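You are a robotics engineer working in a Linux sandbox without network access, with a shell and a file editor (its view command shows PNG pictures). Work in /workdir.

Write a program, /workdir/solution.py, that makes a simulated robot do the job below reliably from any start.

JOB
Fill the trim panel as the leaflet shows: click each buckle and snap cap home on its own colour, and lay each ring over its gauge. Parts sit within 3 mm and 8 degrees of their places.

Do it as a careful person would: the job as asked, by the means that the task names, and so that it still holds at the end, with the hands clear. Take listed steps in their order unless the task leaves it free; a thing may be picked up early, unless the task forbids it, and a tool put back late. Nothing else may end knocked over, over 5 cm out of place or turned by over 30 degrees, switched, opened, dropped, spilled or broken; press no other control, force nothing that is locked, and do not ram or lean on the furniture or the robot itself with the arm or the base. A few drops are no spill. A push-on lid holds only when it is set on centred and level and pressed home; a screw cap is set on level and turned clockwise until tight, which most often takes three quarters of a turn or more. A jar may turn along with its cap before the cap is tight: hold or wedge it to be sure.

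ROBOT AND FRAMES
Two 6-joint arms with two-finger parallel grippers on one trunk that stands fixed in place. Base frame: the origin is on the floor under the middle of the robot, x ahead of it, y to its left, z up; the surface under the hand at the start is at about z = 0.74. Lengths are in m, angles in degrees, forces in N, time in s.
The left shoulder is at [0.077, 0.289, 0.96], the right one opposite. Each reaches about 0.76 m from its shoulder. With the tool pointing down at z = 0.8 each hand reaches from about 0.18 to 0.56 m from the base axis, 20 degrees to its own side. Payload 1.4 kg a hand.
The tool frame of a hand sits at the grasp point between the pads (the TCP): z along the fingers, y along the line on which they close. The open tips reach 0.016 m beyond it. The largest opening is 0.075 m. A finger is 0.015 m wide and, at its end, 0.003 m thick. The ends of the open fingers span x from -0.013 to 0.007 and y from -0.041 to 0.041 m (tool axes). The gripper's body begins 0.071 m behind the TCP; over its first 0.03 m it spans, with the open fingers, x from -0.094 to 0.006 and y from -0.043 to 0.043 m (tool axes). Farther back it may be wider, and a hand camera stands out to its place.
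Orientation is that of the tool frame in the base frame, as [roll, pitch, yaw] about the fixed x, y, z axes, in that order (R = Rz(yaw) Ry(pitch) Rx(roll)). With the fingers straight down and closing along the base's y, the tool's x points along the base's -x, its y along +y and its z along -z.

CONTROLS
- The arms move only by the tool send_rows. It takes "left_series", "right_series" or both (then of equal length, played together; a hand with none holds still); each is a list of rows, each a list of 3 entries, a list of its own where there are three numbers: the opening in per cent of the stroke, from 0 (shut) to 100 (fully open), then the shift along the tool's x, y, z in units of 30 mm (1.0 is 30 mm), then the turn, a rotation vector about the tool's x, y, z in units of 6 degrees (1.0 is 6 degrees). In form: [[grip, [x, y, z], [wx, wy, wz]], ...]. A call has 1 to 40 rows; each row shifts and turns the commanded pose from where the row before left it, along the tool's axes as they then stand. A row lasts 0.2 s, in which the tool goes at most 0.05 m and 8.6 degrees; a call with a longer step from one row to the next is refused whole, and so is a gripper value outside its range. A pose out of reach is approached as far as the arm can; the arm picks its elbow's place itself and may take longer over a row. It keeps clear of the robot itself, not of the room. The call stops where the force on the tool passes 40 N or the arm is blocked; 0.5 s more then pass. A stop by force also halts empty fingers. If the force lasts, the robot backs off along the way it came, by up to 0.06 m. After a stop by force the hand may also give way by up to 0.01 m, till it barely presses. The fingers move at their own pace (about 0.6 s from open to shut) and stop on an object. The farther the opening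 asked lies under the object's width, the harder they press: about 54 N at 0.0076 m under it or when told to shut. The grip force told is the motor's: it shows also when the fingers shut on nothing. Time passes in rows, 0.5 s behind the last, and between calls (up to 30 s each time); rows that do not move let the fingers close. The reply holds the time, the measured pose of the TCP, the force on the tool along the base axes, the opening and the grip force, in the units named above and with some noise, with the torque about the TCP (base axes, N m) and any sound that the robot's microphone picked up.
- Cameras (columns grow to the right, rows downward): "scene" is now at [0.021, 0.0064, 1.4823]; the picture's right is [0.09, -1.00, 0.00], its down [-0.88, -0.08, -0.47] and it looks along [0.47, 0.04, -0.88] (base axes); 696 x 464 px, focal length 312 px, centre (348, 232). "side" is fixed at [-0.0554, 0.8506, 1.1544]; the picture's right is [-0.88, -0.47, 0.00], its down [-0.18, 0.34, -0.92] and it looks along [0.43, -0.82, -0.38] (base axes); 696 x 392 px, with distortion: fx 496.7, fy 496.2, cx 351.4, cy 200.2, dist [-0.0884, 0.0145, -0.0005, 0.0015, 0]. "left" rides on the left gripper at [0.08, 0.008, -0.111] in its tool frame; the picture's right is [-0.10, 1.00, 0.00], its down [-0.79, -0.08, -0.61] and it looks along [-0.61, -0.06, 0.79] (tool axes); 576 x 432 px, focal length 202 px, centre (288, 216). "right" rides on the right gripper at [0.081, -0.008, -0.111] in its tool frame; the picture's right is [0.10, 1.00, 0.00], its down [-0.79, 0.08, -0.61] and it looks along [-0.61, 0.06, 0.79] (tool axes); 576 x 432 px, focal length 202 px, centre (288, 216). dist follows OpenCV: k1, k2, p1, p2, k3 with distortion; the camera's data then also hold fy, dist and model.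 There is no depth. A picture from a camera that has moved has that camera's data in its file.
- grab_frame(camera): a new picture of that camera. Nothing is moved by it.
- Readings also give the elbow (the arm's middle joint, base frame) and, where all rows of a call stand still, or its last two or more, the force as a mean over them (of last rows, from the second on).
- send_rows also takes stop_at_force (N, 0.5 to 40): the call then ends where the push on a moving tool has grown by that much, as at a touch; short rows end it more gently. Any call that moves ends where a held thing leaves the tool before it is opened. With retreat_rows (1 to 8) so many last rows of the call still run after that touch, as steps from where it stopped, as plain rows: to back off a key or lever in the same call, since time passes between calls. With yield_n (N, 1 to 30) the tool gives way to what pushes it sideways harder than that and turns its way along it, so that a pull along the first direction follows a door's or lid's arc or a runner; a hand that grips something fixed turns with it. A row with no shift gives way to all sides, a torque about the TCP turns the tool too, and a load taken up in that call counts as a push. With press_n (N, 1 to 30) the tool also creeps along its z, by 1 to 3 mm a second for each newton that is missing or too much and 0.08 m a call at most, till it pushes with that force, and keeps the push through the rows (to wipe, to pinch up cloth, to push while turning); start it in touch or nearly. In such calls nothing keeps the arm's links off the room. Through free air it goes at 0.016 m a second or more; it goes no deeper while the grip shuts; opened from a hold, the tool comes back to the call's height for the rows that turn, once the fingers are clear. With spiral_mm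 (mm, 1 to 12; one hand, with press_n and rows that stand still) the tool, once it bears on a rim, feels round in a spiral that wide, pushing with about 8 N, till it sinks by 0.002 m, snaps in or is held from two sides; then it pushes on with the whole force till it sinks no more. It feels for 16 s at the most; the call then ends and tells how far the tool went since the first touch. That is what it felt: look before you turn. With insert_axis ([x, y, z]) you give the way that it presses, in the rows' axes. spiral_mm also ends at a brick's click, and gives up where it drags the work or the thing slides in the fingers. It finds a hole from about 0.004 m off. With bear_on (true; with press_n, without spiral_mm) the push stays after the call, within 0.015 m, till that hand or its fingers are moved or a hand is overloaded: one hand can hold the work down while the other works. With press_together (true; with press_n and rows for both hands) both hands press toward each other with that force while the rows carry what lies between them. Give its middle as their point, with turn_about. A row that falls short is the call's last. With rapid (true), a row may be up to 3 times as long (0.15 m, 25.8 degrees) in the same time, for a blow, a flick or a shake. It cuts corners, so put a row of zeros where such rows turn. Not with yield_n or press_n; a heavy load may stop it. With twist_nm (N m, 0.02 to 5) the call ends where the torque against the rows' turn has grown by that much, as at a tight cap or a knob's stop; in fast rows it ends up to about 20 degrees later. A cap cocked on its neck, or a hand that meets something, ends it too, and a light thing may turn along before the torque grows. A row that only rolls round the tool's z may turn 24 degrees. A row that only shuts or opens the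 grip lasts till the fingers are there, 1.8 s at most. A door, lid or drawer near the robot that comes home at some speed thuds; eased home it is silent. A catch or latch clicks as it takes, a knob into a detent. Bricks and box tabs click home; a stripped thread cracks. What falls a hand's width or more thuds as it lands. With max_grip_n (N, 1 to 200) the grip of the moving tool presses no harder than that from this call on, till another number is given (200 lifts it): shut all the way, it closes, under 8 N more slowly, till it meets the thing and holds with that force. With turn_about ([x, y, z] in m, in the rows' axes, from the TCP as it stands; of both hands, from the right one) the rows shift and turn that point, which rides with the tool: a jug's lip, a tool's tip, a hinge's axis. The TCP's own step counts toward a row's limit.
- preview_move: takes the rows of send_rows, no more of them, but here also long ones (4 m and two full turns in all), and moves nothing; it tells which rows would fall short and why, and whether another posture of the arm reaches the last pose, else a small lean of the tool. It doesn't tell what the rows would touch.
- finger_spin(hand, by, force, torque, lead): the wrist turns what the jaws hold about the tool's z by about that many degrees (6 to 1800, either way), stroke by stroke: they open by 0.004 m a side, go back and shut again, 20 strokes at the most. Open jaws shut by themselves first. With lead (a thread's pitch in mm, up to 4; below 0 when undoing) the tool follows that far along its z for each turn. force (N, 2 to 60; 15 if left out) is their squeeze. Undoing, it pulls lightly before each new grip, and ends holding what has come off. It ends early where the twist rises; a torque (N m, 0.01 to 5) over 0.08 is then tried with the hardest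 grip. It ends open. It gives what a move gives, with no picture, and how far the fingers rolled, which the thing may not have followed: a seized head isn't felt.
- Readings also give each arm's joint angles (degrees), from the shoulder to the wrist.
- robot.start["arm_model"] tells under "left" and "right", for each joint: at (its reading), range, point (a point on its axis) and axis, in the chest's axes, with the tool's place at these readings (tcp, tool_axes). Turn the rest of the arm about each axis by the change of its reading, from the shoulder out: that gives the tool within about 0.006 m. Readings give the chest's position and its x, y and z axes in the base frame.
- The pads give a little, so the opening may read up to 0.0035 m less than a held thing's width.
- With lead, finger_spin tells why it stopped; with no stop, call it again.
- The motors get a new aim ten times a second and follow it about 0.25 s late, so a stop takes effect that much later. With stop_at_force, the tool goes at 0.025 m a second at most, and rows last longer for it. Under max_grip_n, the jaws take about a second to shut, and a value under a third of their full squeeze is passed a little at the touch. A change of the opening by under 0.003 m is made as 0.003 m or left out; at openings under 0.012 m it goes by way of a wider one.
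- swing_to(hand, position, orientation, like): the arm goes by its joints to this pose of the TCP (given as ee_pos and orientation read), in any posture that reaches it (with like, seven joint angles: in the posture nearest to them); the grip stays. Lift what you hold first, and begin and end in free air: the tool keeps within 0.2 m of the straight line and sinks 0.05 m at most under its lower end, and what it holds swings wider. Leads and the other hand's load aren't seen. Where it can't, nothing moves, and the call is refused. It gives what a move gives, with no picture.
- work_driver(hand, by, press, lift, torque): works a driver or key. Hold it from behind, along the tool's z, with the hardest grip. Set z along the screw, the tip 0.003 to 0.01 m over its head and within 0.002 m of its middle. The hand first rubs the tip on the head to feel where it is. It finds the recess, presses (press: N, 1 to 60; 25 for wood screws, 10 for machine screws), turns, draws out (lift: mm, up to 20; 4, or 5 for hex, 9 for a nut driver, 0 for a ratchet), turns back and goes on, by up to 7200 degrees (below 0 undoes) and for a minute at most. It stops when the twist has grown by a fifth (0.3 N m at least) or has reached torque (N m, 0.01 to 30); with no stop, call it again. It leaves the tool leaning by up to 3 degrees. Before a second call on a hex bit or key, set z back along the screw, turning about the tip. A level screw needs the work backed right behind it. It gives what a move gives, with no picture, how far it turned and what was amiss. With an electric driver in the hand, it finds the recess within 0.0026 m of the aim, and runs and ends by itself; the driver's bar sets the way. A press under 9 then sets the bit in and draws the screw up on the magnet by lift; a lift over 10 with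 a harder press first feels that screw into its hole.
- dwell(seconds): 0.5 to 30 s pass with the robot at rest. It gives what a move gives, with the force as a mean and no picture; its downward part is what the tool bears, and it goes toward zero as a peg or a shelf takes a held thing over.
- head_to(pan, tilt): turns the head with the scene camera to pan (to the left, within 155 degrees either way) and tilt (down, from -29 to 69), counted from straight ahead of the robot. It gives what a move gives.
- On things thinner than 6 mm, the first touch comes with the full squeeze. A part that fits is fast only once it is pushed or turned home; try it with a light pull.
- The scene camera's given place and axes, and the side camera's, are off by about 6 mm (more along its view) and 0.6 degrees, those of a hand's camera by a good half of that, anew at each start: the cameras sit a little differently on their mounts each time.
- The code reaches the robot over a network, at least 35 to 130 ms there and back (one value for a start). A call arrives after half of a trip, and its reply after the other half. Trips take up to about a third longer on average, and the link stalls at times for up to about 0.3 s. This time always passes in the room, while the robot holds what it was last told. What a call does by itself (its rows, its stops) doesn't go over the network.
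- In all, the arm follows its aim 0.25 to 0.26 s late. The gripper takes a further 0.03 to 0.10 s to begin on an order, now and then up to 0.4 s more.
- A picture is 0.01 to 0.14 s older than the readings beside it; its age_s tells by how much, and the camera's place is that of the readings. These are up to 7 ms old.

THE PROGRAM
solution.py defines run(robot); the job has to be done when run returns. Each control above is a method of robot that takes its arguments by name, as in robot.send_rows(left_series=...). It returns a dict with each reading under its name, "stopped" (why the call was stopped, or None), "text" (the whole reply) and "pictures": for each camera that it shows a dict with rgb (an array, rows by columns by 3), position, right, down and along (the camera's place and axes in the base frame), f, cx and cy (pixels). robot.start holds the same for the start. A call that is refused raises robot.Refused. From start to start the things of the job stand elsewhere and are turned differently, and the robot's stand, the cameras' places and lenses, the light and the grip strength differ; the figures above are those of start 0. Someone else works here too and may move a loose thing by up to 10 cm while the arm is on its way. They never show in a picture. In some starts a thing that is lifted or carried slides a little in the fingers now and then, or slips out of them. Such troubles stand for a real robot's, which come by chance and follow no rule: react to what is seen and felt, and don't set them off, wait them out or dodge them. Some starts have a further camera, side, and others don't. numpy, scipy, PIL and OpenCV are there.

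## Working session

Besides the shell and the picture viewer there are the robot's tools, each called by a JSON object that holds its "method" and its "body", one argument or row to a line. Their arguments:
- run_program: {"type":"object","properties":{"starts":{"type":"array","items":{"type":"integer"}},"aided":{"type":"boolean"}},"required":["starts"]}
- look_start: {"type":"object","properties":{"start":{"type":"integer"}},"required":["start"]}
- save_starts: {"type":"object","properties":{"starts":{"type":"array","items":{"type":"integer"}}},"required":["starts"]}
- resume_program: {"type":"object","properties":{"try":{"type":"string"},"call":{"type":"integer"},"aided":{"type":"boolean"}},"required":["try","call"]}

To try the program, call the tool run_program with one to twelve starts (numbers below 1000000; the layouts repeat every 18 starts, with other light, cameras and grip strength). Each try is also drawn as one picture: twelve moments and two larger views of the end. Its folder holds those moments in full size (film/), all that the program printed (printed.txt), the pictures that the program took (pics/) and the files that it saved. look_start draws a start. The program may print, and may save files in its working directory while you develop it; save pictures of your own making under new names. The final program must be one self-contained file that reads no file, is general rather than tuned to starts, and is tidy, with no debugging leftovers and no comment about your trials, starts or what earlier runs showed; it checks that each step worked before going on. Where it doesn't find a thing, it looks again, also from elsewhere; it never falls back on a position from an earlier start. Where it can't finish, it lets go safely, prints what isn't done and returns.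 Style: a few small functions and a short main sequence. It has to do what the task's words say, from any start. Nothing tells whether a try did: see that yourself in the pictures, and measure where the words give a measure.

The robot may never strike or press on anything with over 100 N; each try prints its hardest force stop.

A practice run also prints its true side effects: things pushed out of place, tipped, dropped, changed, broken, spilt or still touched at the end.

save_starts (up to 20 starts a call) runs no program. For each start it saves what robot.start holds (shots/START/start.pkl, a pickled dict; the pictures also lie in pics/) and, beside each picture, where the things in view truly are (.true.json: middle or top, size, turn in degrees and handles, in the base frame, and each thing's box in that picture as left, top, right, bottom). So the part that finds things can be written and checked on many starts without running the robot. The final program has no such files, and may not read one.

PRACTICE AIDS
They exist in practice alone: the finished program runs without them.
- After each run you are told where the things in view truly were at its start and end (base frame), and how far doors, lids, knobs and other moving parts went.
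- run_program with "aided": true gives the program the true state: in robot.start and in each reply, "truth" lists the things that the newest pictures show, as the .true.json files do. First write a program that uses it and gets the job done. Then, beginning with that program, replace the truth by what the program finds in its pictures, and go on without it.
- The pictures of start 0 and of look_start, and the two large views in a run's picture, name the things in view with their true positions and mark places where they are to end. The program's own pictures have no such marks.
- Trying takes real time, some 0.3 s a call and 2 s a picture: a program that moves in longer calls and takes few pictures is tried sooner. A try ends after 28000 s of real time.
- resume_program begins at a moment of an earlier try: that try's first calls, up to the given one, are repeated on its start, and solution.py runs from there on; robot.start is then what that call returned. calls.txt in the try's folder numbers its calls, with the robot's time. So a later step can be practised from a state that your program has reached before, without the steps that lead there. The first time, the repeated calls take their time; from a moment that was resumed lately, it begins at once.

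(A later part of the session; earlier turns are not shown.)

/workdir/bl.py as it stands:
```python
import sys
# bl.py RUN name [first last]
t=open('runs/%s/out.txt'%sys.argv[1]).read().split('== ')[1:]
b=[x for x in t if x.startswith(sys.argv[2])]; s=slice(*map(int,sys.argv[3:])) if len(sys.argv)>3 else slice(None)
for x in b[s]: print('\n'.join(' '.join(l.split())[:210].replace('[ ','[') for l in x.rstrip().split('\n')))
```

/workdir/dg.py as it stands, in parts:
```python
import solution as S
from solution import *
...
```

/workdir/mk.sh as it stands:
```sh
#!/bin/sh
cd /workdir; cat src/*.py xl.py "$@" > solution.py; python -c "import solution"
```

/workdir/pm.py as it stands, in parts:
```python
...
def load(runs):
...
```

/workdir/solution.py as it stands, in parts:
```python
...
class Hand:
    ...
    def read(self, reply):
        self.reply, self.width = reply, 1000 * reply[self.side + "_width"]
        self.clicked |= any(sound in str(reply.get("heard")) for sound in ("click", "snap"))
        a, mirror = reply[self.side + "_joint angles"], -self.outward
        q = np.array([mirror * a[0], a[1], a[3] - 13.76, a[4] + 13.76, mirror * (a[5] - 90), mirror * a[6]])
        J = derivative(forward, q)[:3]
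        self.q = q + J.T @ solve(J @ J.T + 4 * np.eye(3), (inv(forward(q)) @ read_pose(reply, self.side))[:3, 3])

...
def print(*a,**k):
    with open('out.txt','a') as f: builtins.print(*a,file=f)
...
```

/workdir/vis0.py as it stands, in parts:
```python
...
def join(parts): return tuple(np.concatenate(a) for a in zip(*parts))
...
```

View /workdir/runs/052_start153/film.png

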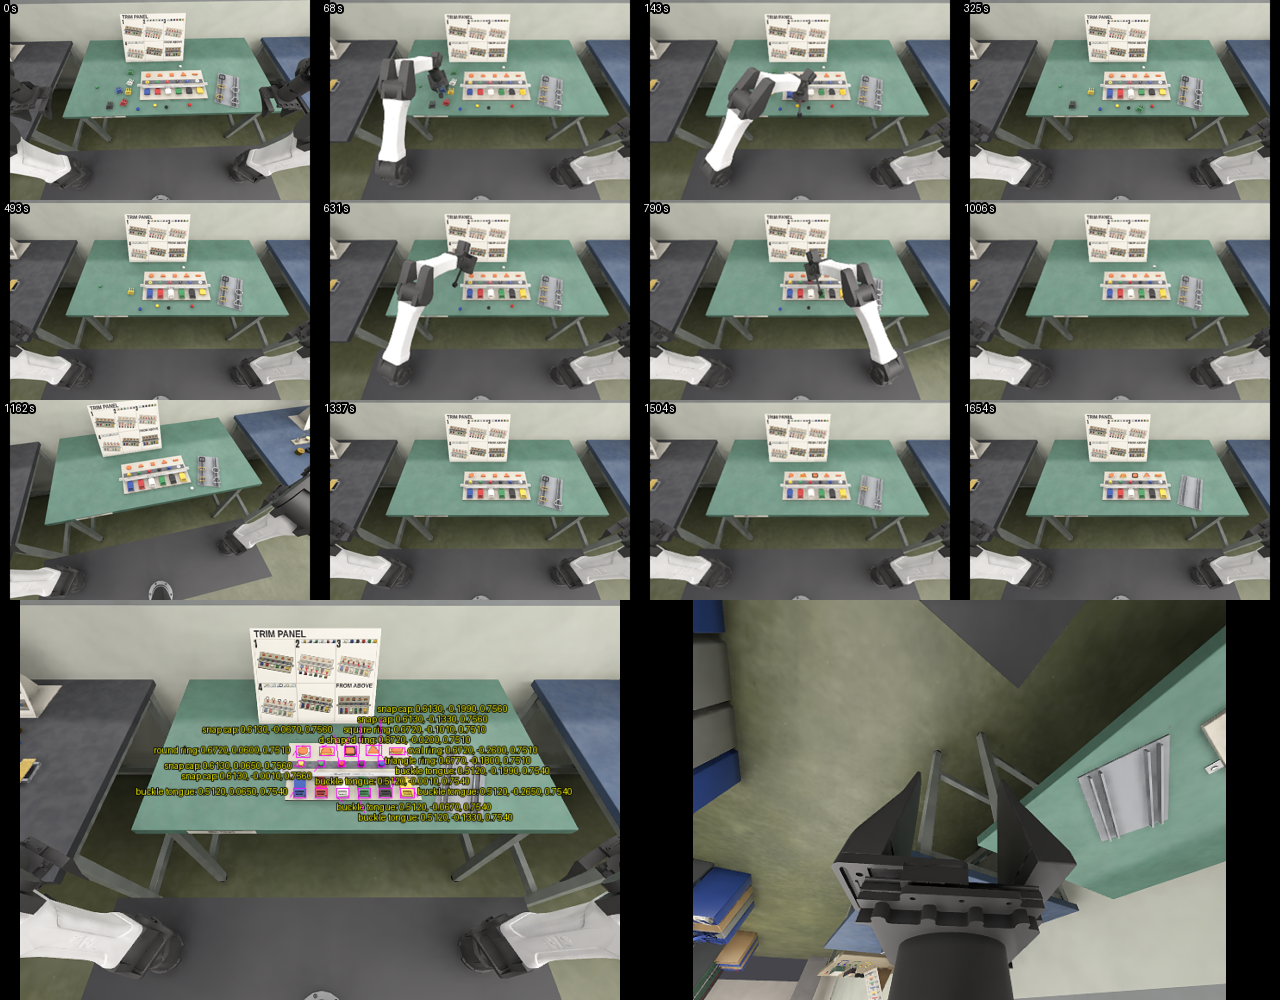

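```bash
cd /workdir; python bl.py 052_start145 "yellow buckle"; echo; python bl.py 052_start152 "oval ring"; python bl.py 052_start152 "triangle ring"; echo; python bl.py 052_start150 "yellow buckle" 1 3
```

```text
yellow buckle call 274
locate True [-51.8 261.4 -8. 19.8] 46:82/98,43,98 68/61/30 78/58
plan right cost 7 tilt 38 final
pick True w 34.6/35.6 [-0. 0. 1.2 0. 0.1 0. ] 47:90/92 48:87/84 49:81/84
lined True w 34.6 slip [-1.3 -0.3 -0.5 -0.3 -0.3 -0.4] q2 132 aim [-0. 0.3 -0. -0.3 -0.4 -0.7] 50:77/68 51:77/73 52:74/69 53:77/76 54:76/69 T[440, -264, 765] y-90.0 t94
lower [-27.4 0.5 6.4 -0.1 -3.6 -0.8] tip 8.7
slide [-25.1 0.4 -2. 0. 2.2 0. ] tip 2.0
slide [-24.8 -1.1 -1.9 -0.2 2.2 -0.2] tip 2.1
slide [-34.1 -0.1 -3.2 -0.1 1. 0.2] tip 0.4
lined True w 34.8 slip [-1.2 -0.2 -0.5 -0.1 -0.4 0.5] q2 132 aim [0.1 0.1 0. 0.2 -0.5 0.2] 55:76/53 56:75/48 57:68/50 T[437, -264, 767] y-90.0 t110
lower [-30.4 0. 0.9 0.3 -2.8 0.1] tip 3.6
slide [-1.8 0.9 7.1 0.3 -2.1 0. ] tip 9.9
lined True w 34.8 slip [3.3 0.2 4.1 -0.1 -2.5 2. ] q2 132 aim [-0.2 -0.4 -0. 0.8 -1.1 -0. ] 58:82/53 59:72/45 60:37/62 61:65/62 62:71/45 T[434, -265, 764] y-92.0 t109
lower [-31.1 -0.4 0.6 0.8 -3.3 -0. ] tip -1.0
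slide [-27.2 -0.6 -0.5 -0.3 3.1 0.3] tip 0.3
slide [-24.2 -1. 0.4 -0.4 2.9 0.2] tip 1.0
slide [-29. 0.2 0.7 0.1 -0.1 0.1] tip 0.2
put [-164.7 -234.3 49.8 164.2]
yellow buckle call 364
locate True [-163.6 -238. -8. -14. ] 63:93/97,51,39,36,97 72/65/30 78/63/23
plan right cost 0 tilt 6 final
pick True w 34.8/35.6 [-0.6 0. 0.2 0. 0.1 0. ] 64:95/98 65:91/98 66:97/100
lined True w 34.8 slip [1.1 0. 0. 0. -0.3 0. ] q2 96 aim [0.6 -0.5 0. -0.1 -0.3 0.1] 67:96/92 68:92/87 T[437, -265, 765] y-90.0 t94
lower [-30.5 0.1 0.7 -0.1 -2.5 0.2] tip 3.7
slide [-7.4 1.6 -0.5 0.6 -1.1 0.1] tip 3.0
slide [-6. 2. -0.5 0.6 -1.2 0.2] tip 2.9
STOPPED 391 stopped in row 7 (right hand): the arm was blocked; the commanded pose is now the measured one
STOPPED 392 stopped in row 8 (right hand): the arm was blocked; the commanded pose is now the measured one
STOPPED 393 stopped in row 8 (right hand): the arm was blocked; the commanded pose is now the measured one
STOPPED 394 stopped in row 8 (right hand): the arm was blocked; the commanded pose is now the measured one
press True 5 [0.4 -0.1 -0.2 0.4 -2.8 0.1] tip 2.6

oval ring call 1015
locate True [24.1 -306.2 6.5 167.1] 167:78/93,69,88,61,91 40/40/18 53/40/25
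plan right cost 9 tilt 40 final
pick True w 50.7/50.8 [0.7 0. 1.6 0. 0.3 0. ] 168:33/77 169:38/83 170:31/75
lined True w 50.7 slip [-0.2 -0. 0.6 -0.2 -0. 0.6] q2 34 aim [0.2 -0.6 0. -0.2 0.2 0.5] 171:81/96 172:56/82 173:57/85 174:61/89 175:62/89 176:58/91 T[675, -209, 764] y-91.0 t1
lower [1.2 0.4 3. -0.2 -0.1 0.5] tip -0.7
home False None 177 T[672, -210, 751] y-90.0 t0
oval ring call 1079
home True [0. 0. 0. 0. 0. 0.] 179 T[672, -210, 751] y-90.0 t0
locate False [77.9 -160.2 0. 0. ] 178:96/81,81 179:96/ 21/19/18 30
All parts are in their places.
triangle ring call 940
locate True [-76.4 -373.3 6.5 106.9] 154:91/90,67,36,34,89 42/40/36 58/34/29
plan right cost 15 tilt 44 final
pick True w 45.6/46.4 [0.8 0.5 2. 0.1 -0.2 -0. ] 155:79/79 156:50/79 157:43/86
lined True w 45.6 slip [-0.7 0.4 0.5 0.4 -0.8 -0.1] q2 33 aim [0.1 -0.5 0. 0.2 -1.6 0.4] 158:95/82 159:81/80 160:78/78 161:84/77 162:85/77 163:83/78 T[680, -129, 763] y-90.0 t2
lower [1.6 -0.4 4.5 0.3 -1.9 0.4] tip 0.5
home False [-2. -1.9 3. 4.7 -1.7 2. ] 164 T[677, -130, 751] y-90.0 t0
nudged [-0.6 -0.9 7.5] [15.1 15. 4.6]
home True [0. 0. 0. 0. 0. 0.] 166 T[677, -130, 751] y-90.0 t0

yellow buckle call 352
locate True [-154.6 282. -8. 44.9] 59:86/96,42,95 71/63/31 68/53
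plan right cost 8 tilt 38 final
pick True w 34.8/35.6 [0.3 0. -0.3 0. 0.1 0. ] 60:58/92 61:58/83
lined True w 34.8 slip [2.2 0.1 2.3 0.2 -0.5 0.1] q2 118 aim [-0.3 -0.5 -0. -0. -0.3 0.1] 62:86/60 63:66/61 64:73/59 T[485, -214, 767] y-90.0 t94
lower [-31.5 0.6 0.9 0. -2.5 0.2] tip 2.2
lower [-30.4 -0.4 0.9 -0.2 -2.7 0. ] tip 2.0
slide [-7.3 1.3 -0.3 0.4 -1.1 0. ] tip 1.4
slide [-7. 1.3 -0.2 0.3 -1.1 0.1] tip 1.6
STOPPED 388 stopped in row 6 (right hand): the arm was blocked; the commanded pose is now the measured one
STOPPED 389 stopped in row 7 (right hand): the arm was blocked; the commanded pose is now the measured one
STOPPED 390 stopped in row 8 (right hand): the arm was blocked; the commanded pose is now the measured one
STOPPED 391 stopped in row 9 (right hand): the arm was blocked; the commanded pose is now the measured one
press False 5 [2.1 -0.7 2.3 0.5 -3.3 -0.2] tip 3.2
STOPPED 395 stopped in row 7 (right hand): the arm was blocked; the commanded pose is now the measured one
STOPPED 396 stopped in row 8 (right hand): the arm was blocked; the commanded pose is now the measured one
STOPPED 397 stopped in row 9 (right hand): the arm was blocked; the commanded pose is now the measured one
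STOPPED 398 stopped in row 9 (right hand): the arm was blocked; the commanded pose is now the measured one
press True 5 [4.9 -0.4 4.3 1.1 -5.8 -0.2] tip 4.4
```

```bash
cd /workdir; cat > fin.sh <<'EOF'
#!/bin/sh
cd /workdir; python - <<'PY'
import glob,re
s="\n\n\n".join(open(f).read().strip("\n") for f in sorted(glob.glob("src/*.py")))+"\n"
s=re.sub(r"\n{4,}","\n\n\n",s)
open("solution.py","w").write(s)
PY
python -c "import solution"
EOF
chmod +x fin.sh; ./fin.sh; wc solution.py; awk '{ if (length($0)>130) print FILENAME": "FNR": "length($0) }' solution.py; grep -n "print\|open(\|truth\|pickle\|^#\|  # " solution.py; python -m pyflakes solution.py 2>&1 | head; python - <<'EOF'
import ast,re
s=open('/workdir/solution.py').read(); t=ast.parse(s)
names=set()
for n in ast.walk(t):
    if isinstance(n,(ast.FunctionDef,ast.ClassDef)): names.add(n.name)
    if isinstance(n,ast.Name) and isinstance(n.ctx,ast.Store): names.add(n.id)
    if isinstance(n,ast.Attribute) and isinstance(n.ctx,ast.Store): names.add(n.attr)
print('used once:',[n for n in names if len(re.findall(r'\b'+n+r'\b',s))<2])
print(sorted(((n.end_lineno-n.lineno+1,n.name) for n in ast.walk(t) if isinstance(n,ast.FunctionDef)),reverse=True)[:8])
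EOF
```

```text
 1257  8474 63509 solution.py
14:# ---------------------------------------------------------------- geometry
69:# ---------------------------------------------------------------- arms
114:# ---------------------------------------------------------------- what things look like
320:# ---------------------------------------------------------------- seeing
545:# ---------------------------------------------------------------- moving
839:# ---------------------------------------------------------------- the work place
918:# ---------------------------------------------------------------- planning
956:# ---------------------------------------------------------------- skills
1202:# ---------------------------------------------------------------- the job
1257:    print("Not done: " + ", ".join(missing) if missing else "All parts are in their places.")
python3.13: No module named pyflakes
used once: []
[(23, 'locate'), (19, 'click_buckle'), (17, 'refine'), (17, 'plan'), (17, 'hunt'), (17, 'drag'), (16, 'learn'), (16, 'advance')]
```

{"method": "run_program", "body": {
  "starts": [2016,2017,2018,2019,2020,2021,2022,2023,2024,2025,2026,2027]
}}

```text
start 2016: the program ran to its end; ended at 1337 s after 902 calls; force stops 0; side effects: none; picture: runs/053_start2016/film.png
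truly, at the start (base frame, m): round ring middle [0.421, -0.311, 0.757], turned -83.0 degrees; d-shaped ring middle [0.328, -0.234, 0.757], turned -83.0 degrees; square ring middle [0.492, -0.214, 0.757], turned -83.0 degrees; triangle ring middle [0.343, -0.321, 0.757], turned -83.0 degrees; oval ring middle [0.41, -0.224, 0.757], turned -83.0 degrees; buckle tongue middle [0.41, 0.45, 0.746], turned -113.0 degrees; buckle tongue middle [0.313, 0.313, 0.746], turned -83.0 degrees; buckle tongue middle [0.557, 0.334, 0.746], turned -100.0 degrees; buckle tongue middle [0.479, 0.321, 0.746], turned -66.0 degrees; buckle tongue middle [0.317, 0.404, 0.746], turned -71.0 degrees; buckle tongue middle [0.39, 0.312, 0.746], turned -82.0 degrees; snap cap middle [0.276, 0.076, 0.745], turned -66.0 degrees; snap cap middle [0.281, -0.132, 0.745], turned 90.0 degrees; snap cap middle [0.425, -0.396, 0.745], turned 27.0 degrees; snap cap middle [0.283, 0.128, 0.745], turned 146.0 degrees; snap cap middle [0.314, 0.016, 0.745], turned 164.0 degrees
truly, at the end (base frame, m): round ring middle [0.522, 0.21, 0.751], turned -38.0 degrees; d-shaped ring middle [0.522, 0.13, 0.751], turned -91.0 degrees; square ring middle [0.523, 0.05, 0.751], turned -90.0 degrees; triangle ring middle [0.526, -0.03, 0.751], turned -90.0 degrees; oval ring middle [0.522, -0.11, 0.751], turned -90.0 degrees; buckle tongue middle [0.362, 0.215, 0.754], turned -90.0 degrees; buckle tongue middle [0.362, 0.149, 0.754], turned -90.0 degrees; buckle tongue middle [0.362, 0.083, 0.754], turned -90.0 degrees; buckle tongue middle [0.362, 0.017, 0.754], turned -90.0 degrees; buckle tongue middle [0.362, -0.049, 0.754], turned -90.0 degrees; buckle tongue middle [0.362, -0.115, 0.754], turned -90.0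 degrees; snap cap middle [0.463, 0.215, 0.756], turned -24.0 degrees; snap cap middle [0.463, 0.149, 0.756], turned 134.0 degrees; snap cap middle [0.463, 0.083, 0.756], turned 87.0 degrees; snap cap middle [0.463, 0.017, 0.756], turned 177.0 degrees; snap cap middle [0.463, -0.049, 0.756], turned 165.0 degrees
All parts are in their places.

start 2017: the program ran to its end; ended at 3178 s after 2391 calls; force stops 0; side effects: none; picture: runs/053_start2017/film.png
truly, at the start (base frame, m): round ring middle [0.561, -0.463, 0.757], turned -81.0 degrees; d-shaped ring middle [0.465, -0.389, 0.757], turned -81.0 degrees; square ring middle [0.629, -0.363, 0.757], turned -81.0 degrees; triangle ring middle [0.483, -0.475, 0.757], turned -81.0 degrees; oval ring middle [0.547, -0.376, 0.757], turned -81.0 degrees; buckle tongue middle [0.497, 0.284, 0.746], turned -79.0 degrees; buckle tongue middle [0.41, 0.157, 0.746], turned -104.0 degrees; buckle tongue middle [0.689, 0.185, 0.746], turned -113.0 degrees; buckle tongue middle [0.69, 0.27, 0.746], turned -117.0 degrees; buckle tongue middle [0.405, 0.27, 0.746], turned -57.0 degrees; buckle tongue middle [0.492, 0.161, 0.746], turned -70.0 degrees; snap cap middle [0.37, 0.017, 0.745], turned 36.0 degrees; snap cap middle [0.468, 0.414, 0.745], turned 123.0 degrees; snap cap middle [0.381, -0.548, 0.745], turned -143.0 degrees; snap cap middle [0.334, 0.236, 0.745], turned 174.0 degrees; snap cap middle [0.703, -0.005, 0.745], turned -117.0 degrees
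truly, at the end (base frame, m): round ring middle [0.623, 0.06, 0.751], turned -5.0 degrees; d-shaped ring middle [0.623, -0.02, 0.751], turned -91.0 degrees; square ring middle [0.622, -0.101, 0.751], turned -91.0 degrees; triangle ring middle [0.62, -0.176, 0.751], turned 30.0 degrees; oval ring middle [0.622, -0.26, 0.751], turned -90.0 degrees; buckle tongue middle [0.462, 0.065, 0.754], turned -90.0 degrees; buckle tongue middle [0.462, -0.001, 0.754], turned -90.0 degrees; buckle tongue middle [0.462, -0.067, 0.754], turned -90.0 degrees; buckle tongue middle [0.462, -0.133, 0.754], turned -90.0 degrees; buckle tongue middle [0.462, -0.199, 0.754], turned -90.0 degrees; buckle tongue middle [0.462, -0.265, 0.754], turned -90.0 degrees; snap cap middle [0.563, 0.065, 0.756], turned 50.0 degrees; snap cap middle [0.563, -0.001, 0.756], turned 78.0 degrees; snap cap middle [0.563, -0.067, 0.756], turned -71.0 degrees; snap cap middle [0.563, -0.133, 0.756], turned 96.0 degrees; snap cap middle [0.563, -0.199, 0.756], turned -110.0 degrees
Not done: round ring

start 2018: the program ran to its end; ended at 1186 s after 812 calls; force stops 0; side effects: none; picture: runs/053_start2018/film.png
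truly, at the start (base frame, m): round ring middle [0.499, -0.438, 0.757], turned -75.0 degrees; d-shaped ring middle [0.397, -0.375, 0.757], turned -75.0 degrees; square ring middle [0.556, -0.331, 0.757], turned -75.0 degrees; triangle ring middle [0.423, -0.458, 0.757], turned -75.0 degrees; oval ring middle [0.476, -0.353, 0.757], turned -75.0 degrees; buckle tongue middle [0.397, 0.302, 0.746], turned -109.0 degrees; buckle tongue middle [0.291, 0.222, 0.746], turned -104.0 degrees; buckle tongue middle [0.567, 0.214, 0.746], turned -85.0 degrees; buckle tongue middle [0.478, 0.258, 0.746], turned -86.0 degrees; buckle tongue middle [0.298, 0.288, 0.746], turned -67.0 degrees; buckle tongue middle [0.385, 0.238, 0.746], turned -96.0 degrees; snap cap middle [0.27, 0.047, 0.745], turned -133.0 degrees; snap cap middle [0.491, 0.192, 0.745], turned -66.0 degrees; snap cap middle [0.276, -0.075, 0.745], turned 84.0 degrees; snap cap middle [0.275, 0.137, 0.745], turned -128.0 degrees; snap cap middle [0.278, -0.19, 0.745], turned -6.0 degrees
truly, at the end (base frame, m): round ring middle [0.522, 0.11, 0.751], turned -15.0 degrees; d-shaped ring middle [0.523, 0.03, 0.751], turned -89.0 degrees; square ring middle [0.522, -0.05, 0.751], turned 0.0 degrees; triangle ring middle [0.526, -0.13, 0.751], turned -90.0 degrees; oval ring middle [0.522, -0.21, 0.751], turned -90.0 degrees; buckle tongue middle [0.362, 0.115, 0.754], turned -90.0 degrees; buckle tongue middle [0.362, 0.049, 0.754], turned -90.0 degrees; buckle tongue middle [0.362, -0.017, 0.754], turned -90.0 degrees; buckle tongue middle [0.362, -0.083, 0.754], turned -90.0 degrees; buckle tongue middle [0.362, -0.149, 0.754], turned -90.0 degrees; buckle tongue middle [0.362, -0.215, 0.754], turned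 -90.0 degrees; snap cap middle [0.463, 0.115, 0.756], turned -103.0 degrees; snap cap middle [0.463, 0.049, 0.756], turned -96.0 degrees; snap cap middle [0.463, -0.017, 0.756], turned 55.0 degrees; snap cap middle [0.463, -0.083, 0.756], turned -159.0 degrees; snap cap middle [0.463, -0.149, 0.756], turned -37.0 degrees
All parts are in their places.

start 2019: the program ran to its end; ended at 1402 s after 918 calls; force stops 0; side effects: none; picture: runs/053_start2019/film.png
truly, at the start (base frame, m): round ring middle [0.499, -0.41, 0.757], turned -92.0 degrees; d-shaped ring middle [0.42, -0.319, 0.757], turned -92.0 degrees; square ring middle [0.585, -0.325, 0.757], turned -92.0 degrees; triangle ring middle [0.421, -0.407, 0.757], turned -92.0 degrees; oval ring middle [0.502, -0.322, 0.757], turned -92.0 degrees; buckle tongue middle [0.442, 0.36, 0.746], turned -52.0 degrees; buckle tongue middle [0.375, 0.29, 0.746], turned -92.0 degrees; buckle tongue middle [0.566, 0.269, 0.746], turned -100.0 degrees; buckle tongue middle [0.556, 0.343, 0.746], turned -94.0 degrees; buckle tongue middle [0.343, 0.408, 0.746], turned -95.0 degrees; buckle tongue middle [0.455, 0.272, 0.746], turned -92.0 degrees; snap cap middle [0.357, -0.262, 0.745], turned 11.0 degrees; snap cap middle [0.328, 0.211, 0.745], turned -46.0 degrees; snap cap middle [0.633, -0.218, 0.745], turned -22.0 degrees; snap cap middle [0.325, 0.029, 0.745], turned -31.0 degrees; snap cap middle [0.311, -0.088, 0.745], turned 24.0 degrees
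truly, at the end (base frame, m): round ring middle [0.572, 0.159, 0.751], turned -17.0 degrees; d-shaped ring middle [0.572, 0.08, 0.751], turned -90.0 degrees; square ring middle [0.573, 0.0, 0.751], turned -90.0 degrees; triangle ring middle [0.576, -0.08, 0.751], turned -89.0 degrees; oval ring middle [0.573, -0.16, 0.751], turned -90.0 degrees; buckle tongue middle [0.412, 0.165, 0.754], turned -90.0 degrees; buckle tongue middle [0.412, 0.099, 0.754], turned -90.0 degrees; buckle tongue middle [0.412, 0.033, 0.754], turned -90.0 degrees; buckle tongue middle [0.412, -0.033, 0.754], turned -90.0 degrees; buckle tongue middle [0.412, -0.099, 0.754], turned -90.0 degrees; buckle tongue middle [0.412, -0.165, 0.754], turned -90.0 degrees; snap cap middle [0.513, 0.165, 0.756], turned 87.0 degrees; snap cap middle [0.513, 0.099, 0.756], turned -45.0 degrees; snap cap middle [0.513, 0.033, 0.756], turned 39.0 degrees; snap cap middle [0.513, -0.033, 0.756], turned -46.0 degrees; snap cap middle [0.513, -0.099, 0.756], turned 9.0 degrees
All parts are in their places.

start 2020: the program ran to its end; ended at 1475 s after 1008 calls; force stops 0; side effects: none; picture: runs/053_start2020/film.png
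truly, at the start (base frame, m): round ring middle [0.485, -0.324, 0.757], turned -78.0 degrees; d-shaped ring middle [0.386, -0.254, 0.757], turned -78.0 degrees; square ring middle [0.549, -0.221, 0.757], turned -78.0 degrees; triangle ring middle [0.408, -0.34, 0.757], turned -78.0 degrees; oval ring middle [0.467, -0.238, 0.757], turned -78.0 degrees; buckle tongue middle [0.457, 0.417, 0.746], turned -76.0 degrees; buckle tongue middle [0.358, 0.316, 0.746], turned -91.0 degrees; buckle tongue middle [0.608, 0.351, 0.746], turned -103.0 degrees; buckle tongue middle [0.541, 0.453, 0.746], turned -108.0 degrees; buckle tongue middle [0.359, 0.435, 0.746], turned -72.0 degrees; buckle tongue middle [0.522, 0.336, 0.746], turned -93.0 degrees; snap cap middle [0.328, 0.162, 0.745], turned 150.0 degrees; snap cap middle [0.448, 0.306, 0.745], turned 74.0 degrees; snap cap middle [0.307, -0.166, 0.745], turned 148.0 degrees; snap cap middle [0.337, 0.074, 0.745], turned 158.0 degrees; snap cap middle [0.323, 0.263, 0.745], turned -6.0 degrees
truly, at the end (base frame, m): round ring middle [0.572, 0.21, 0.751], turned -33.0 degrees; d-shaped ring middle [0.572, 0.13, 0.751], turned -90.0 degrees; square ring middle [0.572, 0.049, 0.751], turned 0.0 degrees; triangle ring middle [0.577, -0.03, 0.751], turned -90.0 degrees; oval ring middle [0.571, -0.11, 0.751], turned -90.0 degrees; buckle tongue middle [0.412, 0.215, 0.754], turned -90.0 degrees; buckle tongue middle [0.412, 0.149, 0.754], turned -90.0 degrees; buckle tongue middle [0.412, 0.083, 0.754], turned -90.0 degrees; buckle tongue middle [0.412, 0.017, 0.754], turned -90.0 degrees; buckle tongue middle [0.412, -0.049, 0.754], turned -90.0 degrees; buckle tongue middle [0.412, -0.115, 0.754], turned -90.0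 degrees; snap cap middle [0.513, 0.215, 0.756], turned 165.0 degrees; snap cap middle [0.513, 0.149, 0.756], turned 59.0 degrees; snap cap middle [0.513, 0.083, 0.756], turned 179.0 degrees; snap cap middle [0.513, 0.017, 0.756], turned -174.0 degrees; snap cap middle [0.513, -0.049, 0.756], turned -8.0 degrees
All parts are in their places.

start 2021: the program ran to its end; ended at 1408 s after 933 calls; force stops 0; side effects: none; picture: runs/053_start2021/film.png
truly, at the start (base frame, m): round ring middle [0.574, -0.466, 0.757], turned -84.0 degrees; d-shaped ring middle [0.483, -0.388, 0.757], turned -84.0 degrees; square ring middle [0.647, -0.37, 0.757], turned -84.0 degrees; triangle ring middle [0.496, -0.475, 0.757], turned -84.0 degrees; oval ring middle [0.565, -0.379, 0.757], turned -84.0 degrees; buckle tongue middle [0.488, 0.306, 0.746], turned -83.0 degrees; buckle tongue middle [0.395, 0.234, 0.746], turned -94.0 degrees; buckle tongue middle [0.598, 0.221, 0.746], turned -117.0 degrees; buckle tongue middle [0.562, 0.347, 0.746], turned -83.0 degrees; buckle tongue middle [0.407, 0.366, 0.746], turned -97.0 degrees; buckle tongue middle [0.504, 0.227, 0.746], turned -94.0 degrees; snap cap middle [0.396, -0.176, 0.745], turned -96.0 degrees; snap cap middle [0.422, 0.292, 0.745], turned -53.0 degrees; snap cap middle [0.705, -0.267, 0.745], turned -97.0 degrees; snap cap middle [0.366, 0.111, 0.745], turned 88.0 degrees; snap cap middle [0.365, 0.148, 0.745], turned 178.0 degrees
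truly, at the end (base frame, m): round ring middle [0.622, 0.11, 0.751], turned 6.0 degrees; d-shaped ring middle [0.622, 0.03, 0.751], turned -90.0 degrees; square ring middle [0.622, -0.05, 0.751], turned -89.0 degrees; triangle ring middle [0.626, -0.131, 0.751], turned -90.0 degrees; oval ring middle [0.622, -0.211, 0.751], turned -90.0 degrees; buckle tongue middle [0.462, 0.115, 0.754], turned -90.0 degrees; buckle tongue middle [0.462, 0.049, 0.754], turned -90.0 degrees; buckle tongue middle [0.462, -0.017, 0.754], turned -90.0 degrees; buckle tongue middle [0.462, -0.083, 0.754], turned -90.0 degrees; buckle tongue middle [0.462, -0.149, 0.754], turned -90.0 degrees; buckle tongue middle [0.462, -0.215, 0.754], turned -90.0 degrees; snap cap middle [0.563, 0.115, 0.756], turned -51.0 degrees; snap cap middle [0.563, 0.049, 0.756], turned -83.0 degrees; snap cap middle [0.563, -0.017, 0.756], turned -69.0 degrees; snap cap middle [0.563, -0.083, 0.756], turned 58.0 degrees; snap cap middle [0.563, -0.149, 0.756], turned 133.0 degrees
All parts are in their places.

start 2022: the program ran to its end; ended at 1508 s after 1002 calls; force stops 0; side effects: none; picture: runs/053_start2022/film.png
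truly, at the start (base frame, m): round ring middle [0.536, -0.417, 0.757], turned -101.0 degrees; d-shaped ring middle [0.471, -0.315, 0.757], turned -101.0 degrees; square ring middle [0.633, -0.346, 0.757], turned -101.0 degrees; triangle ring middle [0.458, -0.402, 0.757], turned -101.0 degrees; oval ring middle [0.552, -0.33, 0.757], turned -101.0 degrees; buckle tongue middle [0.548, 0.309, 0.746], turned -87.0 degrees; buckle tongue middle [0.429, 0.223, 0.746], turned -90.0 degrees; buckle tongue middle [0.677, 0.219, 0.746], turned -62.0 degrees; buckle tongue middle [0.676, 0.352, 0.746], turned -120.0 degrees; buckle tongue middle [0.465, 0.282, 0.746], turned -93.0 degrees; buckle tongue middle [0.547, 0.25, 0.746], turned -87.0 degrees; snap cap middle [0.457, -0.149, 0.745], turned 93.0 degrees; snap cap middle [0.404, -0.182, 0.745], turned -70.0 degrees; snap cap middle [0.444, -0.066, 0.745], turned 127.0 degrees; snap cap middle [0.432, 0.088, 0.745], turned 56.0 degrees; snap cap middle [0.439, 0.039, 0.745], turned -40.0 degrees
truly, at the end (base frame, m): round ring middle [0.672, 0.11, 0.751], turned -25.0 degrees; d-shaped ring middle [0.673, 0.029, 0.751], turned -89.0 degrees; square ring middle [0.672, -0.05, 0.751], turned -90.0 degrees; triangle ring middle [0.677, -0.131, 0.751], turned -90.0 degrees; oval ring middle [0.672, -0.21, 0.751], turned -92.0 degrees; buckle tongue middle [0.512, 0.115, 0.754], turned -90.0 degrees; buckle tongue middle [0.512, 0.049, 0.754], turned -90.0 degrees; buckle tongue middle [0.512, -0.017, 0.754], turned -90.0 degrees; buckle tongue middle [0.512, -0.083, 0.754], turned -90.0 degrees; buckle tongue middle [0.512, -0.149, 0.754], turned -90.0 degrees; buckle tongue middle [0.512, -0.215, 0.754],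 turned -90.0 degrees; snap cap middle [0.613, 0.115, 0.756], turned 107.0 degrees; snap cap middle [0.613, 0.049, 0.756], turned -42.0 degrees; snap cap middle [0.613, -0.017, 0.756], turned 128.0 degrees; snap cap middle [0.613, -0.083, 0.756], turned 26.0 degrees; snap cap middle [0.613, -0.149, 0.756], turned -69.0 degrees
All parts are in their places.

start 2023: the program ran to its end; ended at 1336 s after 909 calls; force stops 0; side effects: none; picture: runs/053_start2023/film.png
truly, at the start (base frame, m): round ring middle [0.44, -0.349, 0.757], turned -79.0 degrees; d-shaped ring middle [0.343, -0.278, 0.757], turned -79.0 degrees; square ring middle [0.506, -0.247, 0.757], turned -79.0 degrees; triangle ring middle [0.363, -0.364, 0.757], turned -79.0 degrees; oval ring middle [0.424, -0.263, 0.757], turned -79.0 degrees; buckle tongue middle [0.441, 0.422, 0.746], turned -87.0 degrees; buckle tongue middle [0.377, 0.337, 0.746], turned -95.0 degrees; buckle tongue middle [0.562, 0.351, 0.746], turned -72.0 degrees; buckle tongue middle [0.517, 0.45, 0.746], turned -87.0 degrees; buckle tongue middle [0.336, 0.443, 0.746], turned -65.0 degrees; buckle tongue middle [0.48, 0.319, 0.746], turned -93.0 degrees; snap cap middle [0.309, -0.105, 0.745], turned -171.0 degrees; snap cap middle [0.346, 0.234, 0.745], turned 10.0 degrees; snap cap middle [0.31, 0.065, 0.745], turned 75.0 degrees; snap cap middle [0.343, 0.175, 0.745], turned -124.0 degrees; snap cap middle [0.647, 0.04, 0.745], turned -40.0 degrees
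truly, at the end (base frame, m): round ring middle [0.572, 0.21, 0.751], turned -19.0 degrees; d-shaped ring middle [0.572, 0.13, 0.751], turned -89.0 degrees; square ring middle [0.572, 0.05, 0.751], turned 0.0 degrees; triangle ring middle [0.576, -0.03, 0.751], turned -89.0 degrees; oval ring middle [0.572, -0.11, 0.751], turned -90.0 degrees; buckle tongue middle [0.412, 0.215, 0.754], turned -90.0 degrees; buckle tongue middle [0.412, 0.149, 0.754], turned -90.0 degrees; buckle tongue middle [0.412, 0.083, 0.754], turned -90.0 degrees; buckle tongue middle [0.412, 0.017, 0.754], turned -90.0 degrees; buckle tongue middle [0.412, -0.049, 0.754], turned -90.0 degrees; buckle tongue middle [0.412, -0.115, 0.754], turned -90.0 degrees; snap cap middle [0.513, 0.215, 0.756], turned -126.0 degrees; snap cap middle [0.513, 0.149, 0.756], turned 10.0 degrees; snap cap middle [0.513, 0.083, 0.756], turned 90.0 degrees; snap cap middle [0.513, 0.017, 0.756], turned -125.0 degrees; snap cap middle [0.513, -0.049, 0.756], turned -73.0 degrees
All parts are in their places.

start 2024: the program ran to its end; ended at 1686 s after 1132 calls; force stops 0; side effects: none; picture: runs/053_start2024/film.png
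truly, at the start (base frame, m): round ring middle [0.598, -0.441, 0.757], turned -103.0 degrees; d-shaped ring middle [0.538, -0.336, 0.757], turned -103.0 degrees; square ring middle [0.699, -0.375, 0.757], turned -103.0 degrees; triangle ring middle [0.522, -0.423, 0.757], turned -103.0 degrees; oval ring middle [0.619, -0.356, 0.757], turned -103.0 degrees; buckle tongue middle [0.548, 0.334, 0.746], turned -75.0 degrees; buckle tongue middle [0.435, 0.211, 0.746], turned -92.0 degrees; buckle tongue middle [0.747, 0.212, 0.746], turned -110.0 degrees; buckle tongue middle [0.655, 0.278, 0.746], turned -83.0 degrees; buckle tongue middle [0.447, 0.352, 0.746], turned -70.0 degrees; buckle tongue middle [0.565, 0.244, 0.746], turned -92.0 degrees; snap cap middle [0.409, -0.093, 0.745], turned -91.0 degrees; snap cap middle [0.423, -0.146, 0.745], turned -140.0 degrees; snap cap middle [0.423, -0.226, 0.745], turned -70.0 degrees; snap cap middle [0.445, 0.102, 0.745], turned 164.0 degrees; snap cap middle [0.404, 0.106, 0.745], turned 89.0 degrees
truly, at the end (base frame, m): round ring middle [0.672, 0.11, 0.751], turned -28.0 degrees; d-shaped ring middle [0.672, 0.03, 0.751], turned -91.0 degrees; square ring middle [0.672, -0.05, 0.751], turned -90.0 degrees; triangle ring middle [0.676, -0.131, 0.751], turned -90.0 degrees; oval ring middle [0.672, -0.21, 0.751], turned -91.0 degrees; buckle tongue middle [0.512, 0.115, 0.754], turned -90.0 degrees; buckle tongue middle [0.512, 0.049, 0.754], turned -90.0 degrees; buckle tongue middle [0.512, -0.017, 0.754], turned -90.0 degrees; buckle tongue middle [0.512, -0.083, 0.754], turned -90.0 degrees; buckle tongue middle [0.512, -0.149, 0.754], turned -90.0 degrees; buckle tongue middle [0.512, -0.215, 0.754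], turned -90.0 degrees; snap cap middle [0.613, 0.115, 0.756], turned -61.0 degrees; snap cap middle [0.613, 0.049, 0.756], turned -126.0 degrees; snap cap middle [0.613, -0.017, 0.756], turned -53.0 degrees; snap cap middle [0.613, -0.083, 0.756], turned 134.0 degrees; snap cap middle [0.613, -0.149, 0.756], turned 58.0 degrees
All parts are in their places.

start 2025: the program ran to its end; ended at 1538 s after 1017 calls; force stops 0; side effects: none; picture: runs/053_start2025/film.png
truly, at the start (base frame, m): round ring middle [0.529, -0.491, 0.757], turned -110.0 degrees; d-shaped ring middle [0.48, -0.38, 0.757], turned -110.0 degrees; square ring middle [0.636, -0.436, 0.757], turned -110.0 degrees; triangle ring middle [0.455, -0.465, 0.757], turned -110.0 degrees; oval ring middle [0.558, -0.408, 0.757], turned -110.0 degrees; buckle tongue middle [0.559, 0.247, 0.746], turned -68.0 degrees; buckle tongue middle [0.467, 0.203, 0.746], turned -105.0 degrees; buckle tongue middle [0.619, 0.178, 0.746], turned -112.0 degrees; buckle tongue middle [0.712, 0.183, 0.746], turned -93.0 degrees; buckle tongue middle [0.449, 0.287, 0.746], turned -88.0 degrees; buckle tongue middle [0.547, 0.185, 0.746], turned -93.0 degrees; snap cap middle [0.438, 0.018, 0.745], turned 46.0 degrees; snap cap middle [0.587, 0.392, 0.745], turned -171.0 degrees; snap cap middle [0.437, -0.191, 0.745], turned 89.0 degrees; snap cap middle [0.426, -0.05, 0.745], turned 67.0 degrees; snap cap middle [0.418, 0.118, 0.745], turned 81.0 degrees
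truly, at the end (base frame, m): round ring middle [0.672, 0.06, 0.751], turned -34.0 degrees; d-shaped ring middle [0.673, -0.02, 0.751], turned -89.0 degrees; square ring middle [0.672, -0.1, 0.751], turned -90.0 degrees; triangle ring middle [0.676, -0.18, 0.751], turned -90.0 degrees; oval ring middle [0.672, -0.261, 0.751], turned -89.0 degrees; buckle tongue middle [0.512, 0.065, 0.754], turned -90.0 degrees; buckle tongue middle [0.512, -0.001, 0.754], turned -90.0 degrees; buckle tongue middle [0.512, -0.067, 0.754], turned -90.0 degrees; buckle tongue middle [0.512, -0.133, 0.754], turned -90.0 degrees; buckle tongue middle [0.512, -0.199, 0.754], turned -90.0 degrees; buckle tongue middle [0.512, -0.265, 0.754], turned -90.0 degrees; snap cap middle [0.613, 0.065, 0.756], turned 46.0 degrees; snap cap middle [0.613, -0.001, 0.756], turned 141.0 degrees; snap cap middle [0.613, -0.067, 0.756], turned 89.0 degrees; snap cap middle [0.613, -0.133, 0.756], turned 50.0 degrees; snap cap middle [0.613, -0.199, 0.756], turned 50.0 degrees
All parts are in their places.

start 2026: the program ran to its end; ended at 1258 s after 863 calls; force stops 0; side effects: none; picture: runs/053_start2026/film.png
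truly, at the start (base frame, m): round ring middle [0.453, -0.375, 0.757], turned -90.0 degrees; d-shaped ring middle [0.37, -0.287, 0.757], turned -90.0 degrees; square ring middle [0.536, -0.287, 0.757], turned -90.0 degrees; triangle ring middle [0.375, -0.375, 0.757], turned -90.0 degrees; oval ring middle [0.453, -0.287, 0.757], turned -90.0 degrees; buckle tongue middle [0.458, 0.36, 0.746], turned -100.0 degrees; buckle tongue middle [0.335, 0.281, 0.746], turned -87.0 degrees; buckle tongue middle [0.545, 0.306, 0.746], turned -76.0 degrees; buckle tongue middle [0.631, 0.376, 0.746], turned -60.0 degrees; buckle tongue middle [0.336, 0.401, 0.746], turned -76.0 degrees; buckle tongue middle [0.45, 0.293, 0.746], turned -81.0 degrees; snap cap middle [0.34, 0.201, 0.745], turned 171.0 degrees; snap cap middle [0.458, 0.236, 0.745], turned -105.0 degrees; snap cap middle [0.421, -0.441, 0.745], turned 37.0 degrees; snap cap middle [0.403, 0.408, 0.745], turned -90.0 degrees; snap cap middle [0.333, -0.143, 0.745], turned 9.0 degrees
truly, at the end (base frame, m): round ring middle [0.571, 0.16, 0.751], turned -15.0 degrees; d-shaped ring middle [0.572, 0.08, 0.751], turned -90.0 degrees; square ring middle [0.572, 0.0, 0.751], turned -91.0 degrees; triangle ring middle [0.576, -0.081, 0.751], turned -90.0 degrees; oval ring middle [0.572, -0.16, 0.751], turned -90.0 degrees; buckle tongue middle [0.412, 0.165, 0.754], turned -90.0 degrees; buckle tongue middle [0.412, 0.099, 0.754], turned -90.0 degrees; buckle tongue middle [0.412, 0.033, 0.754], turned -90.0 degrees; buckle tongue middle [0.412, -0.033, 0.754], turned -90.0 degrees; buckle tongue middle [0.412, -0.099, 0.754], turned -90.0 degrees; buckle tongue middle [0.412, -0.165, 0.754], turned -90.0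 degrees; snap cap middle [0.513, 0.165, 0.756], turned 172.0 degrees; snap cap middle [0.513, 0.099, 0.756], turned -30.0 degrees; snap cap middle [0.513, 0.033, 0.756], turned 85.0 degrees; snap cap middle [0.513, -0.033, 0.756], turned -135.0 degrees; snap cap middle [0.513, -0.099, 0.756], turned 9.0 degrees
All parts are in their places.

start 2027: the program ran to its end; ended at 1345 s after 912 calls; force stops 0; side effects: none; picture: runs/053_start2027/film.png
truly, at the start (base frame, m): round ring middle [0.45, -0.449, 0.757], turned -105.0 degrees; d-shaped ring middle [0.393, -0.343, 0.757], turned -105.0 degrees; square ring middle [0.553, -0.385, 0.757], turned -105.0 degrees; triangle ring middle [0.374, -0.429, 0.757], turned -105.0 degrees; oval ring middle [0.473, -0.364, 0.757], turned -105.0 degrees; buckle tongue middle [0.438, 0.309, 0.746], turned -96.0 degrees; buckle tongue middle [0.373, 0.25, 0.746], turned -88.0 degrees; buckle tongue middle [0.612, 0.231, 0.746], turned -78.0 degrees; buckle tongue middle [0.63, 0.331, 0.746], turned -103.0 degrees; buckle tongue middle [0.337, 0.31, 0.746], turned -94.0 degrees; buckle tongue middle [0.526, 0.249, 0.746], turned -87.0 degrees; snap cap middle [0.34, -0.184, 0.745], turned -161.0 degrees; snap cap middle [0.361, 0.187, 0.745], turned -2.0 degrees; snap cap middle [0.326, -0.237, 0.745], turned 95.0 degrees; snap cap middle [0.329, 0.023, 0.745], turned 90.0 degrees; snap cap middle [0.299, 0.083, 0.745], turned -28.0 degrees
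truly, at the end (base frame, m): round ring middle [0.572, 0.11, 0.751], turned -14.0 degrees; d-shaped ring middle [0.572, 0.03, 0.751], turned -90.0 degrees; square ring middle [0.573, -0.051, 0.751], turned -90.0 degrees; triangle ring middle [0.576, -0.131, 0.751], turned -90.0 degrees; oval ring middle [0.572, -0.21, 0.751], turned -90.0 degrees; buckle tongue middle [0.412, 0.115, 0.754], turned -90.0 degrees; buckle tongue middle [0.412, 0.049, 0.754], turned -90.0 degrees; buckle tongue middle [0.412, -0.017, 0.754], turned -90.0 degrees; buckle tongue middle [0.412, -0.083, 0.754], turned -90.0 degrees; buckle tongue middle [0.412, -0.149, 0.754], turned -90.0 degrees; buckle tongue middle [0.412, -0.215, 0.754], turned -90.0 degrees; snap cap middle [0.513, 0.115, 0.756], turned -118.0 degrees; snap cap middle [0.513, 0.049, 0.756], turned -16.0 degrees; snap cap middle [0.513, -0.017, 0.756], turned 81.0 degrees; snap cap middle [0.513, -0.083, 0.756], turned 75.0 degrees; snap cap middle [0.513, -0.149, 0.756], turned -59.0 degrees
All parts are in their places.
```

```bash
cd /workdir; cp solution.py old/final_v6.py; ls runs/053_start2017; ls runs/053_start2017/pics | wc -l; ls runs/053_start2017/pics | head -4; grep -c . runs/053_start2017/calls.txt; grep -n "head_to" runs/053_start2017/calls.txt | cut -c1-70 | awk '{printf "%s | ", $0} END {print ""}' | cut -c1-3500
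```

```text
calls.txt
film
film.png
pics
printed.txt
solution.py
848
000_left.json
000_left.png
000_right.json
000_right.png
2391
3:3 8.8 s head_to | 25:25 47.5 s head_to | 59:59 98.5 s head_to | 94:94 152.6 s head_to | 128:128 205.0 s head_to | 171:171 265.7 s head_to | 198:198 309.6 s head_to | 249:249 392.0 s head_to | 383:383 591.4 s head_to | 428:428 660.4 s head_to | 472:472 718.0 s head_to | 519:519 779.3 s head_to | 583:583 866.6 s head_to | 606:606 908.9 s head_to | 634:634 954.9 s head_to | 659:659 995.4 s head_to | 710:710 1067.6 s head_to | 749:749 1119.6 s head_to | 776:776 1161.0 s head_to | 871:871 1285.5 s head_to | 968:968 1402.4 s head_to | 976:976 1414.8 s head_to | 984:984 1428.8 s head_to | 992:992 1440.9 s head_to | 1037:1037 1502.3 s head_to | 1089:1089 1566.3 s head_to | 1130:1130 1622.6 s head_to | 1183:1183 1687.1 s head_to | 1387:1387 1938.2 s head_to | 1516:1516 2097.7 s head_to | 1631:1631 2241.9 s head_to | 1734:1734 2370.8 s head_to | 1834:1834 2494.3 s head_to | 1936:1936 2622.9 s head_to | 2042:2042 2751.3 s head_to | 2140:2140 2871.9 s head_to | 2293:2293 3053.0 s head_to | 
```

View /workdir/runs/053_start2017/film.png

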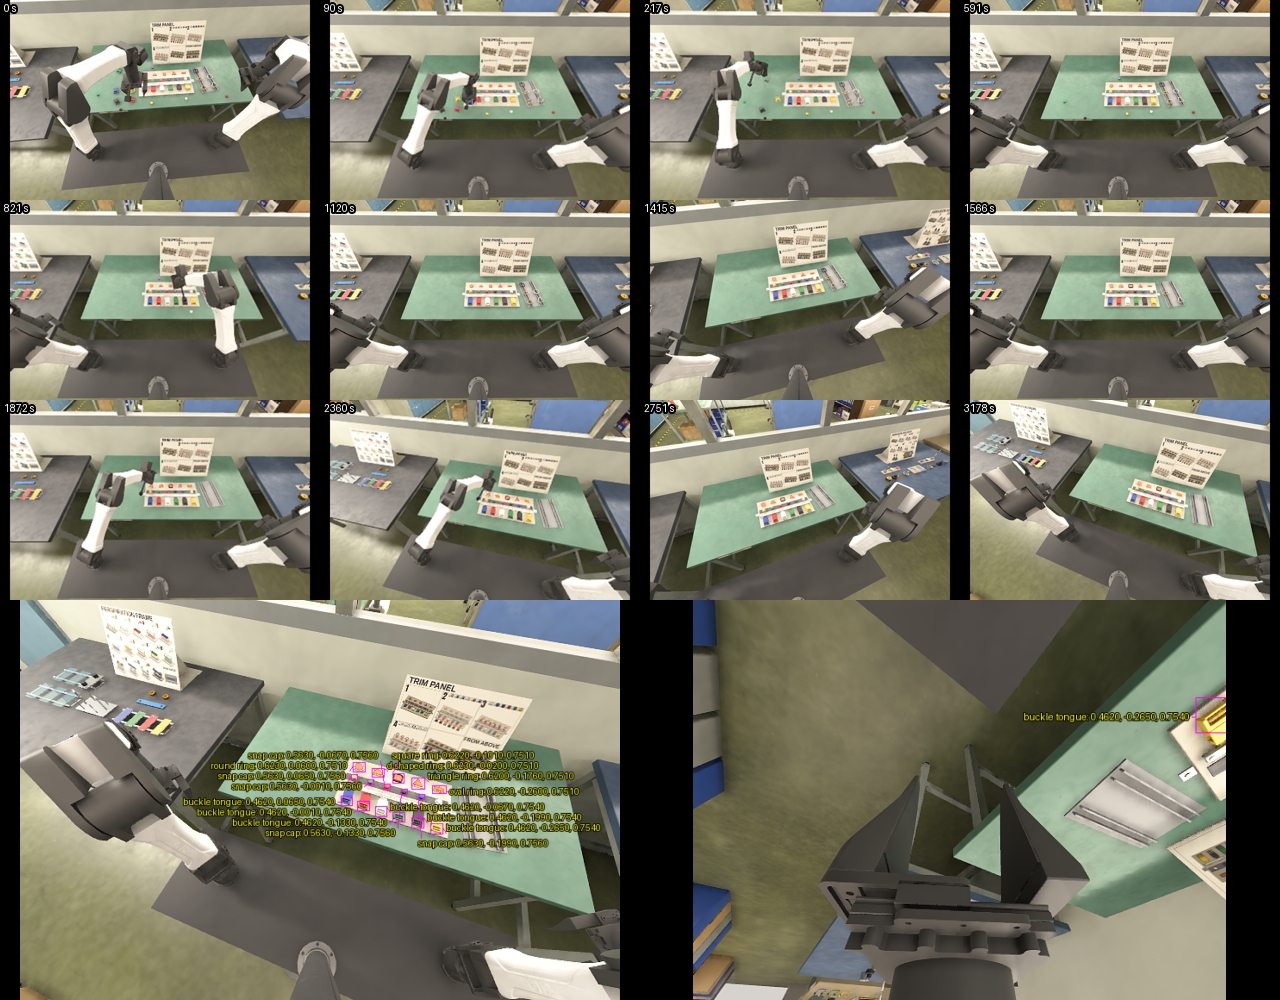

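```bash
cd /workdir; ls runs/053_start2017/pics | grep png | tr '\n' ' ' | cut -c1-200; echo; sed -n '776,872p' runs/053_start2017/calls.txt | grep -n grab | awk '{printf "%s ", $1}'; echo; python - <<'EOF'
import re,glob,cv2,numpy as np,json,os
calls=[l.split() for l in open('/workdir/runs/053_start2017/calls.txt')]
grabs=[int(c[0]) for c in calls if 'grab_frame' in c]
fs=sorted(glob.glob('/workdir/runs/053_start2017/pics/*.png'),key=lambda f:int(os.path.basename(f).split('_')[0]))
print(len(grabs),len(fs),[os.path.basename(f) for f in fs[:8]],[os.path.basename(f) for f in fs[-3:]],grabs[:6],grabs[-3:])
print(json.load(open(fs[-1][:-3]+'json')))
EOF
```

```text
000_left.png 000_right.png 000_scene.png 000_side.png 005_scene.png 008_left.png 010_left.png 012_left.png 015_left.png 020_right.png 023_right.png 025_right.png 028_right.png 033_scene.png 038_left.p

2:777 6:781 9:784 12:787 20:795 23:798 31:806 43:818 46:821 52:827 55:830 61:836 64:839 72:847 75:850 84:859 87:862 94:869 97:872 
420 424 ['000_scene.png', '000_left.png', '000_right.png', '000_side.png', '005_scene.png', '008_left.png', '010_left.png', '012_left.png'] ['2438_left.png', '2441_left.png', '2448_left.png'] [4, 6, 8, 10, 12, 16] [2380, 2383, 2390]
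{'position': [0.5269, 0.106, 0.8527], 'right': [0.4302, 0.9021, 0.0323], 'down': [0.0665, -0.0673, 0.9955], 'along': [0.9003, -0.4262, -0.0889], 'f': 201.9, 'cx': 288.0, 'cy': 216.0, 'age_s': 0.046}
```

```bash
cd /workdir; cat > g2.py <<'EOF'
import sys,glob,cv2,numpy as np,os
run=sys.argv[1]; want=eval(sys.argv[2])
calls=[l.split() for l in open(run+'/calls.txt')]
grabs=[int(c[0]) for c in calls if 'grab_frame' in c]
fs=sorted(glob.glob(run+'/pics/*.png'),key=lambda f:int(os.path.basename(f).split('_')[0]))[4:]
ims=[]
for g,f in zip(grabs,fs):
    if g in want and 'scene' not in f:
        im=cv2.imread(f)[20:260,168:408]; im=cv2.resize(im,(360,360),interpolation=cv2.INTER_CUBIC); cv2.putText(im,'%d %s'%(g,os.path.basename(f)),(4,18),0,.5,(255,0,0),2); ims.append(im)
ims=ims[:15]; ims+=[ims[0]*0]*(-len(ims)%5); cv2.imwrite('v/a.png',np.vstack([np.hstack(ims[i:i+5]) for i in range(0,len(ims),5)]))
EOF
python g2.py runs/053_start2017 "[*range(806,873),*range(2370,2392)]"
```

```text
(no output)
```

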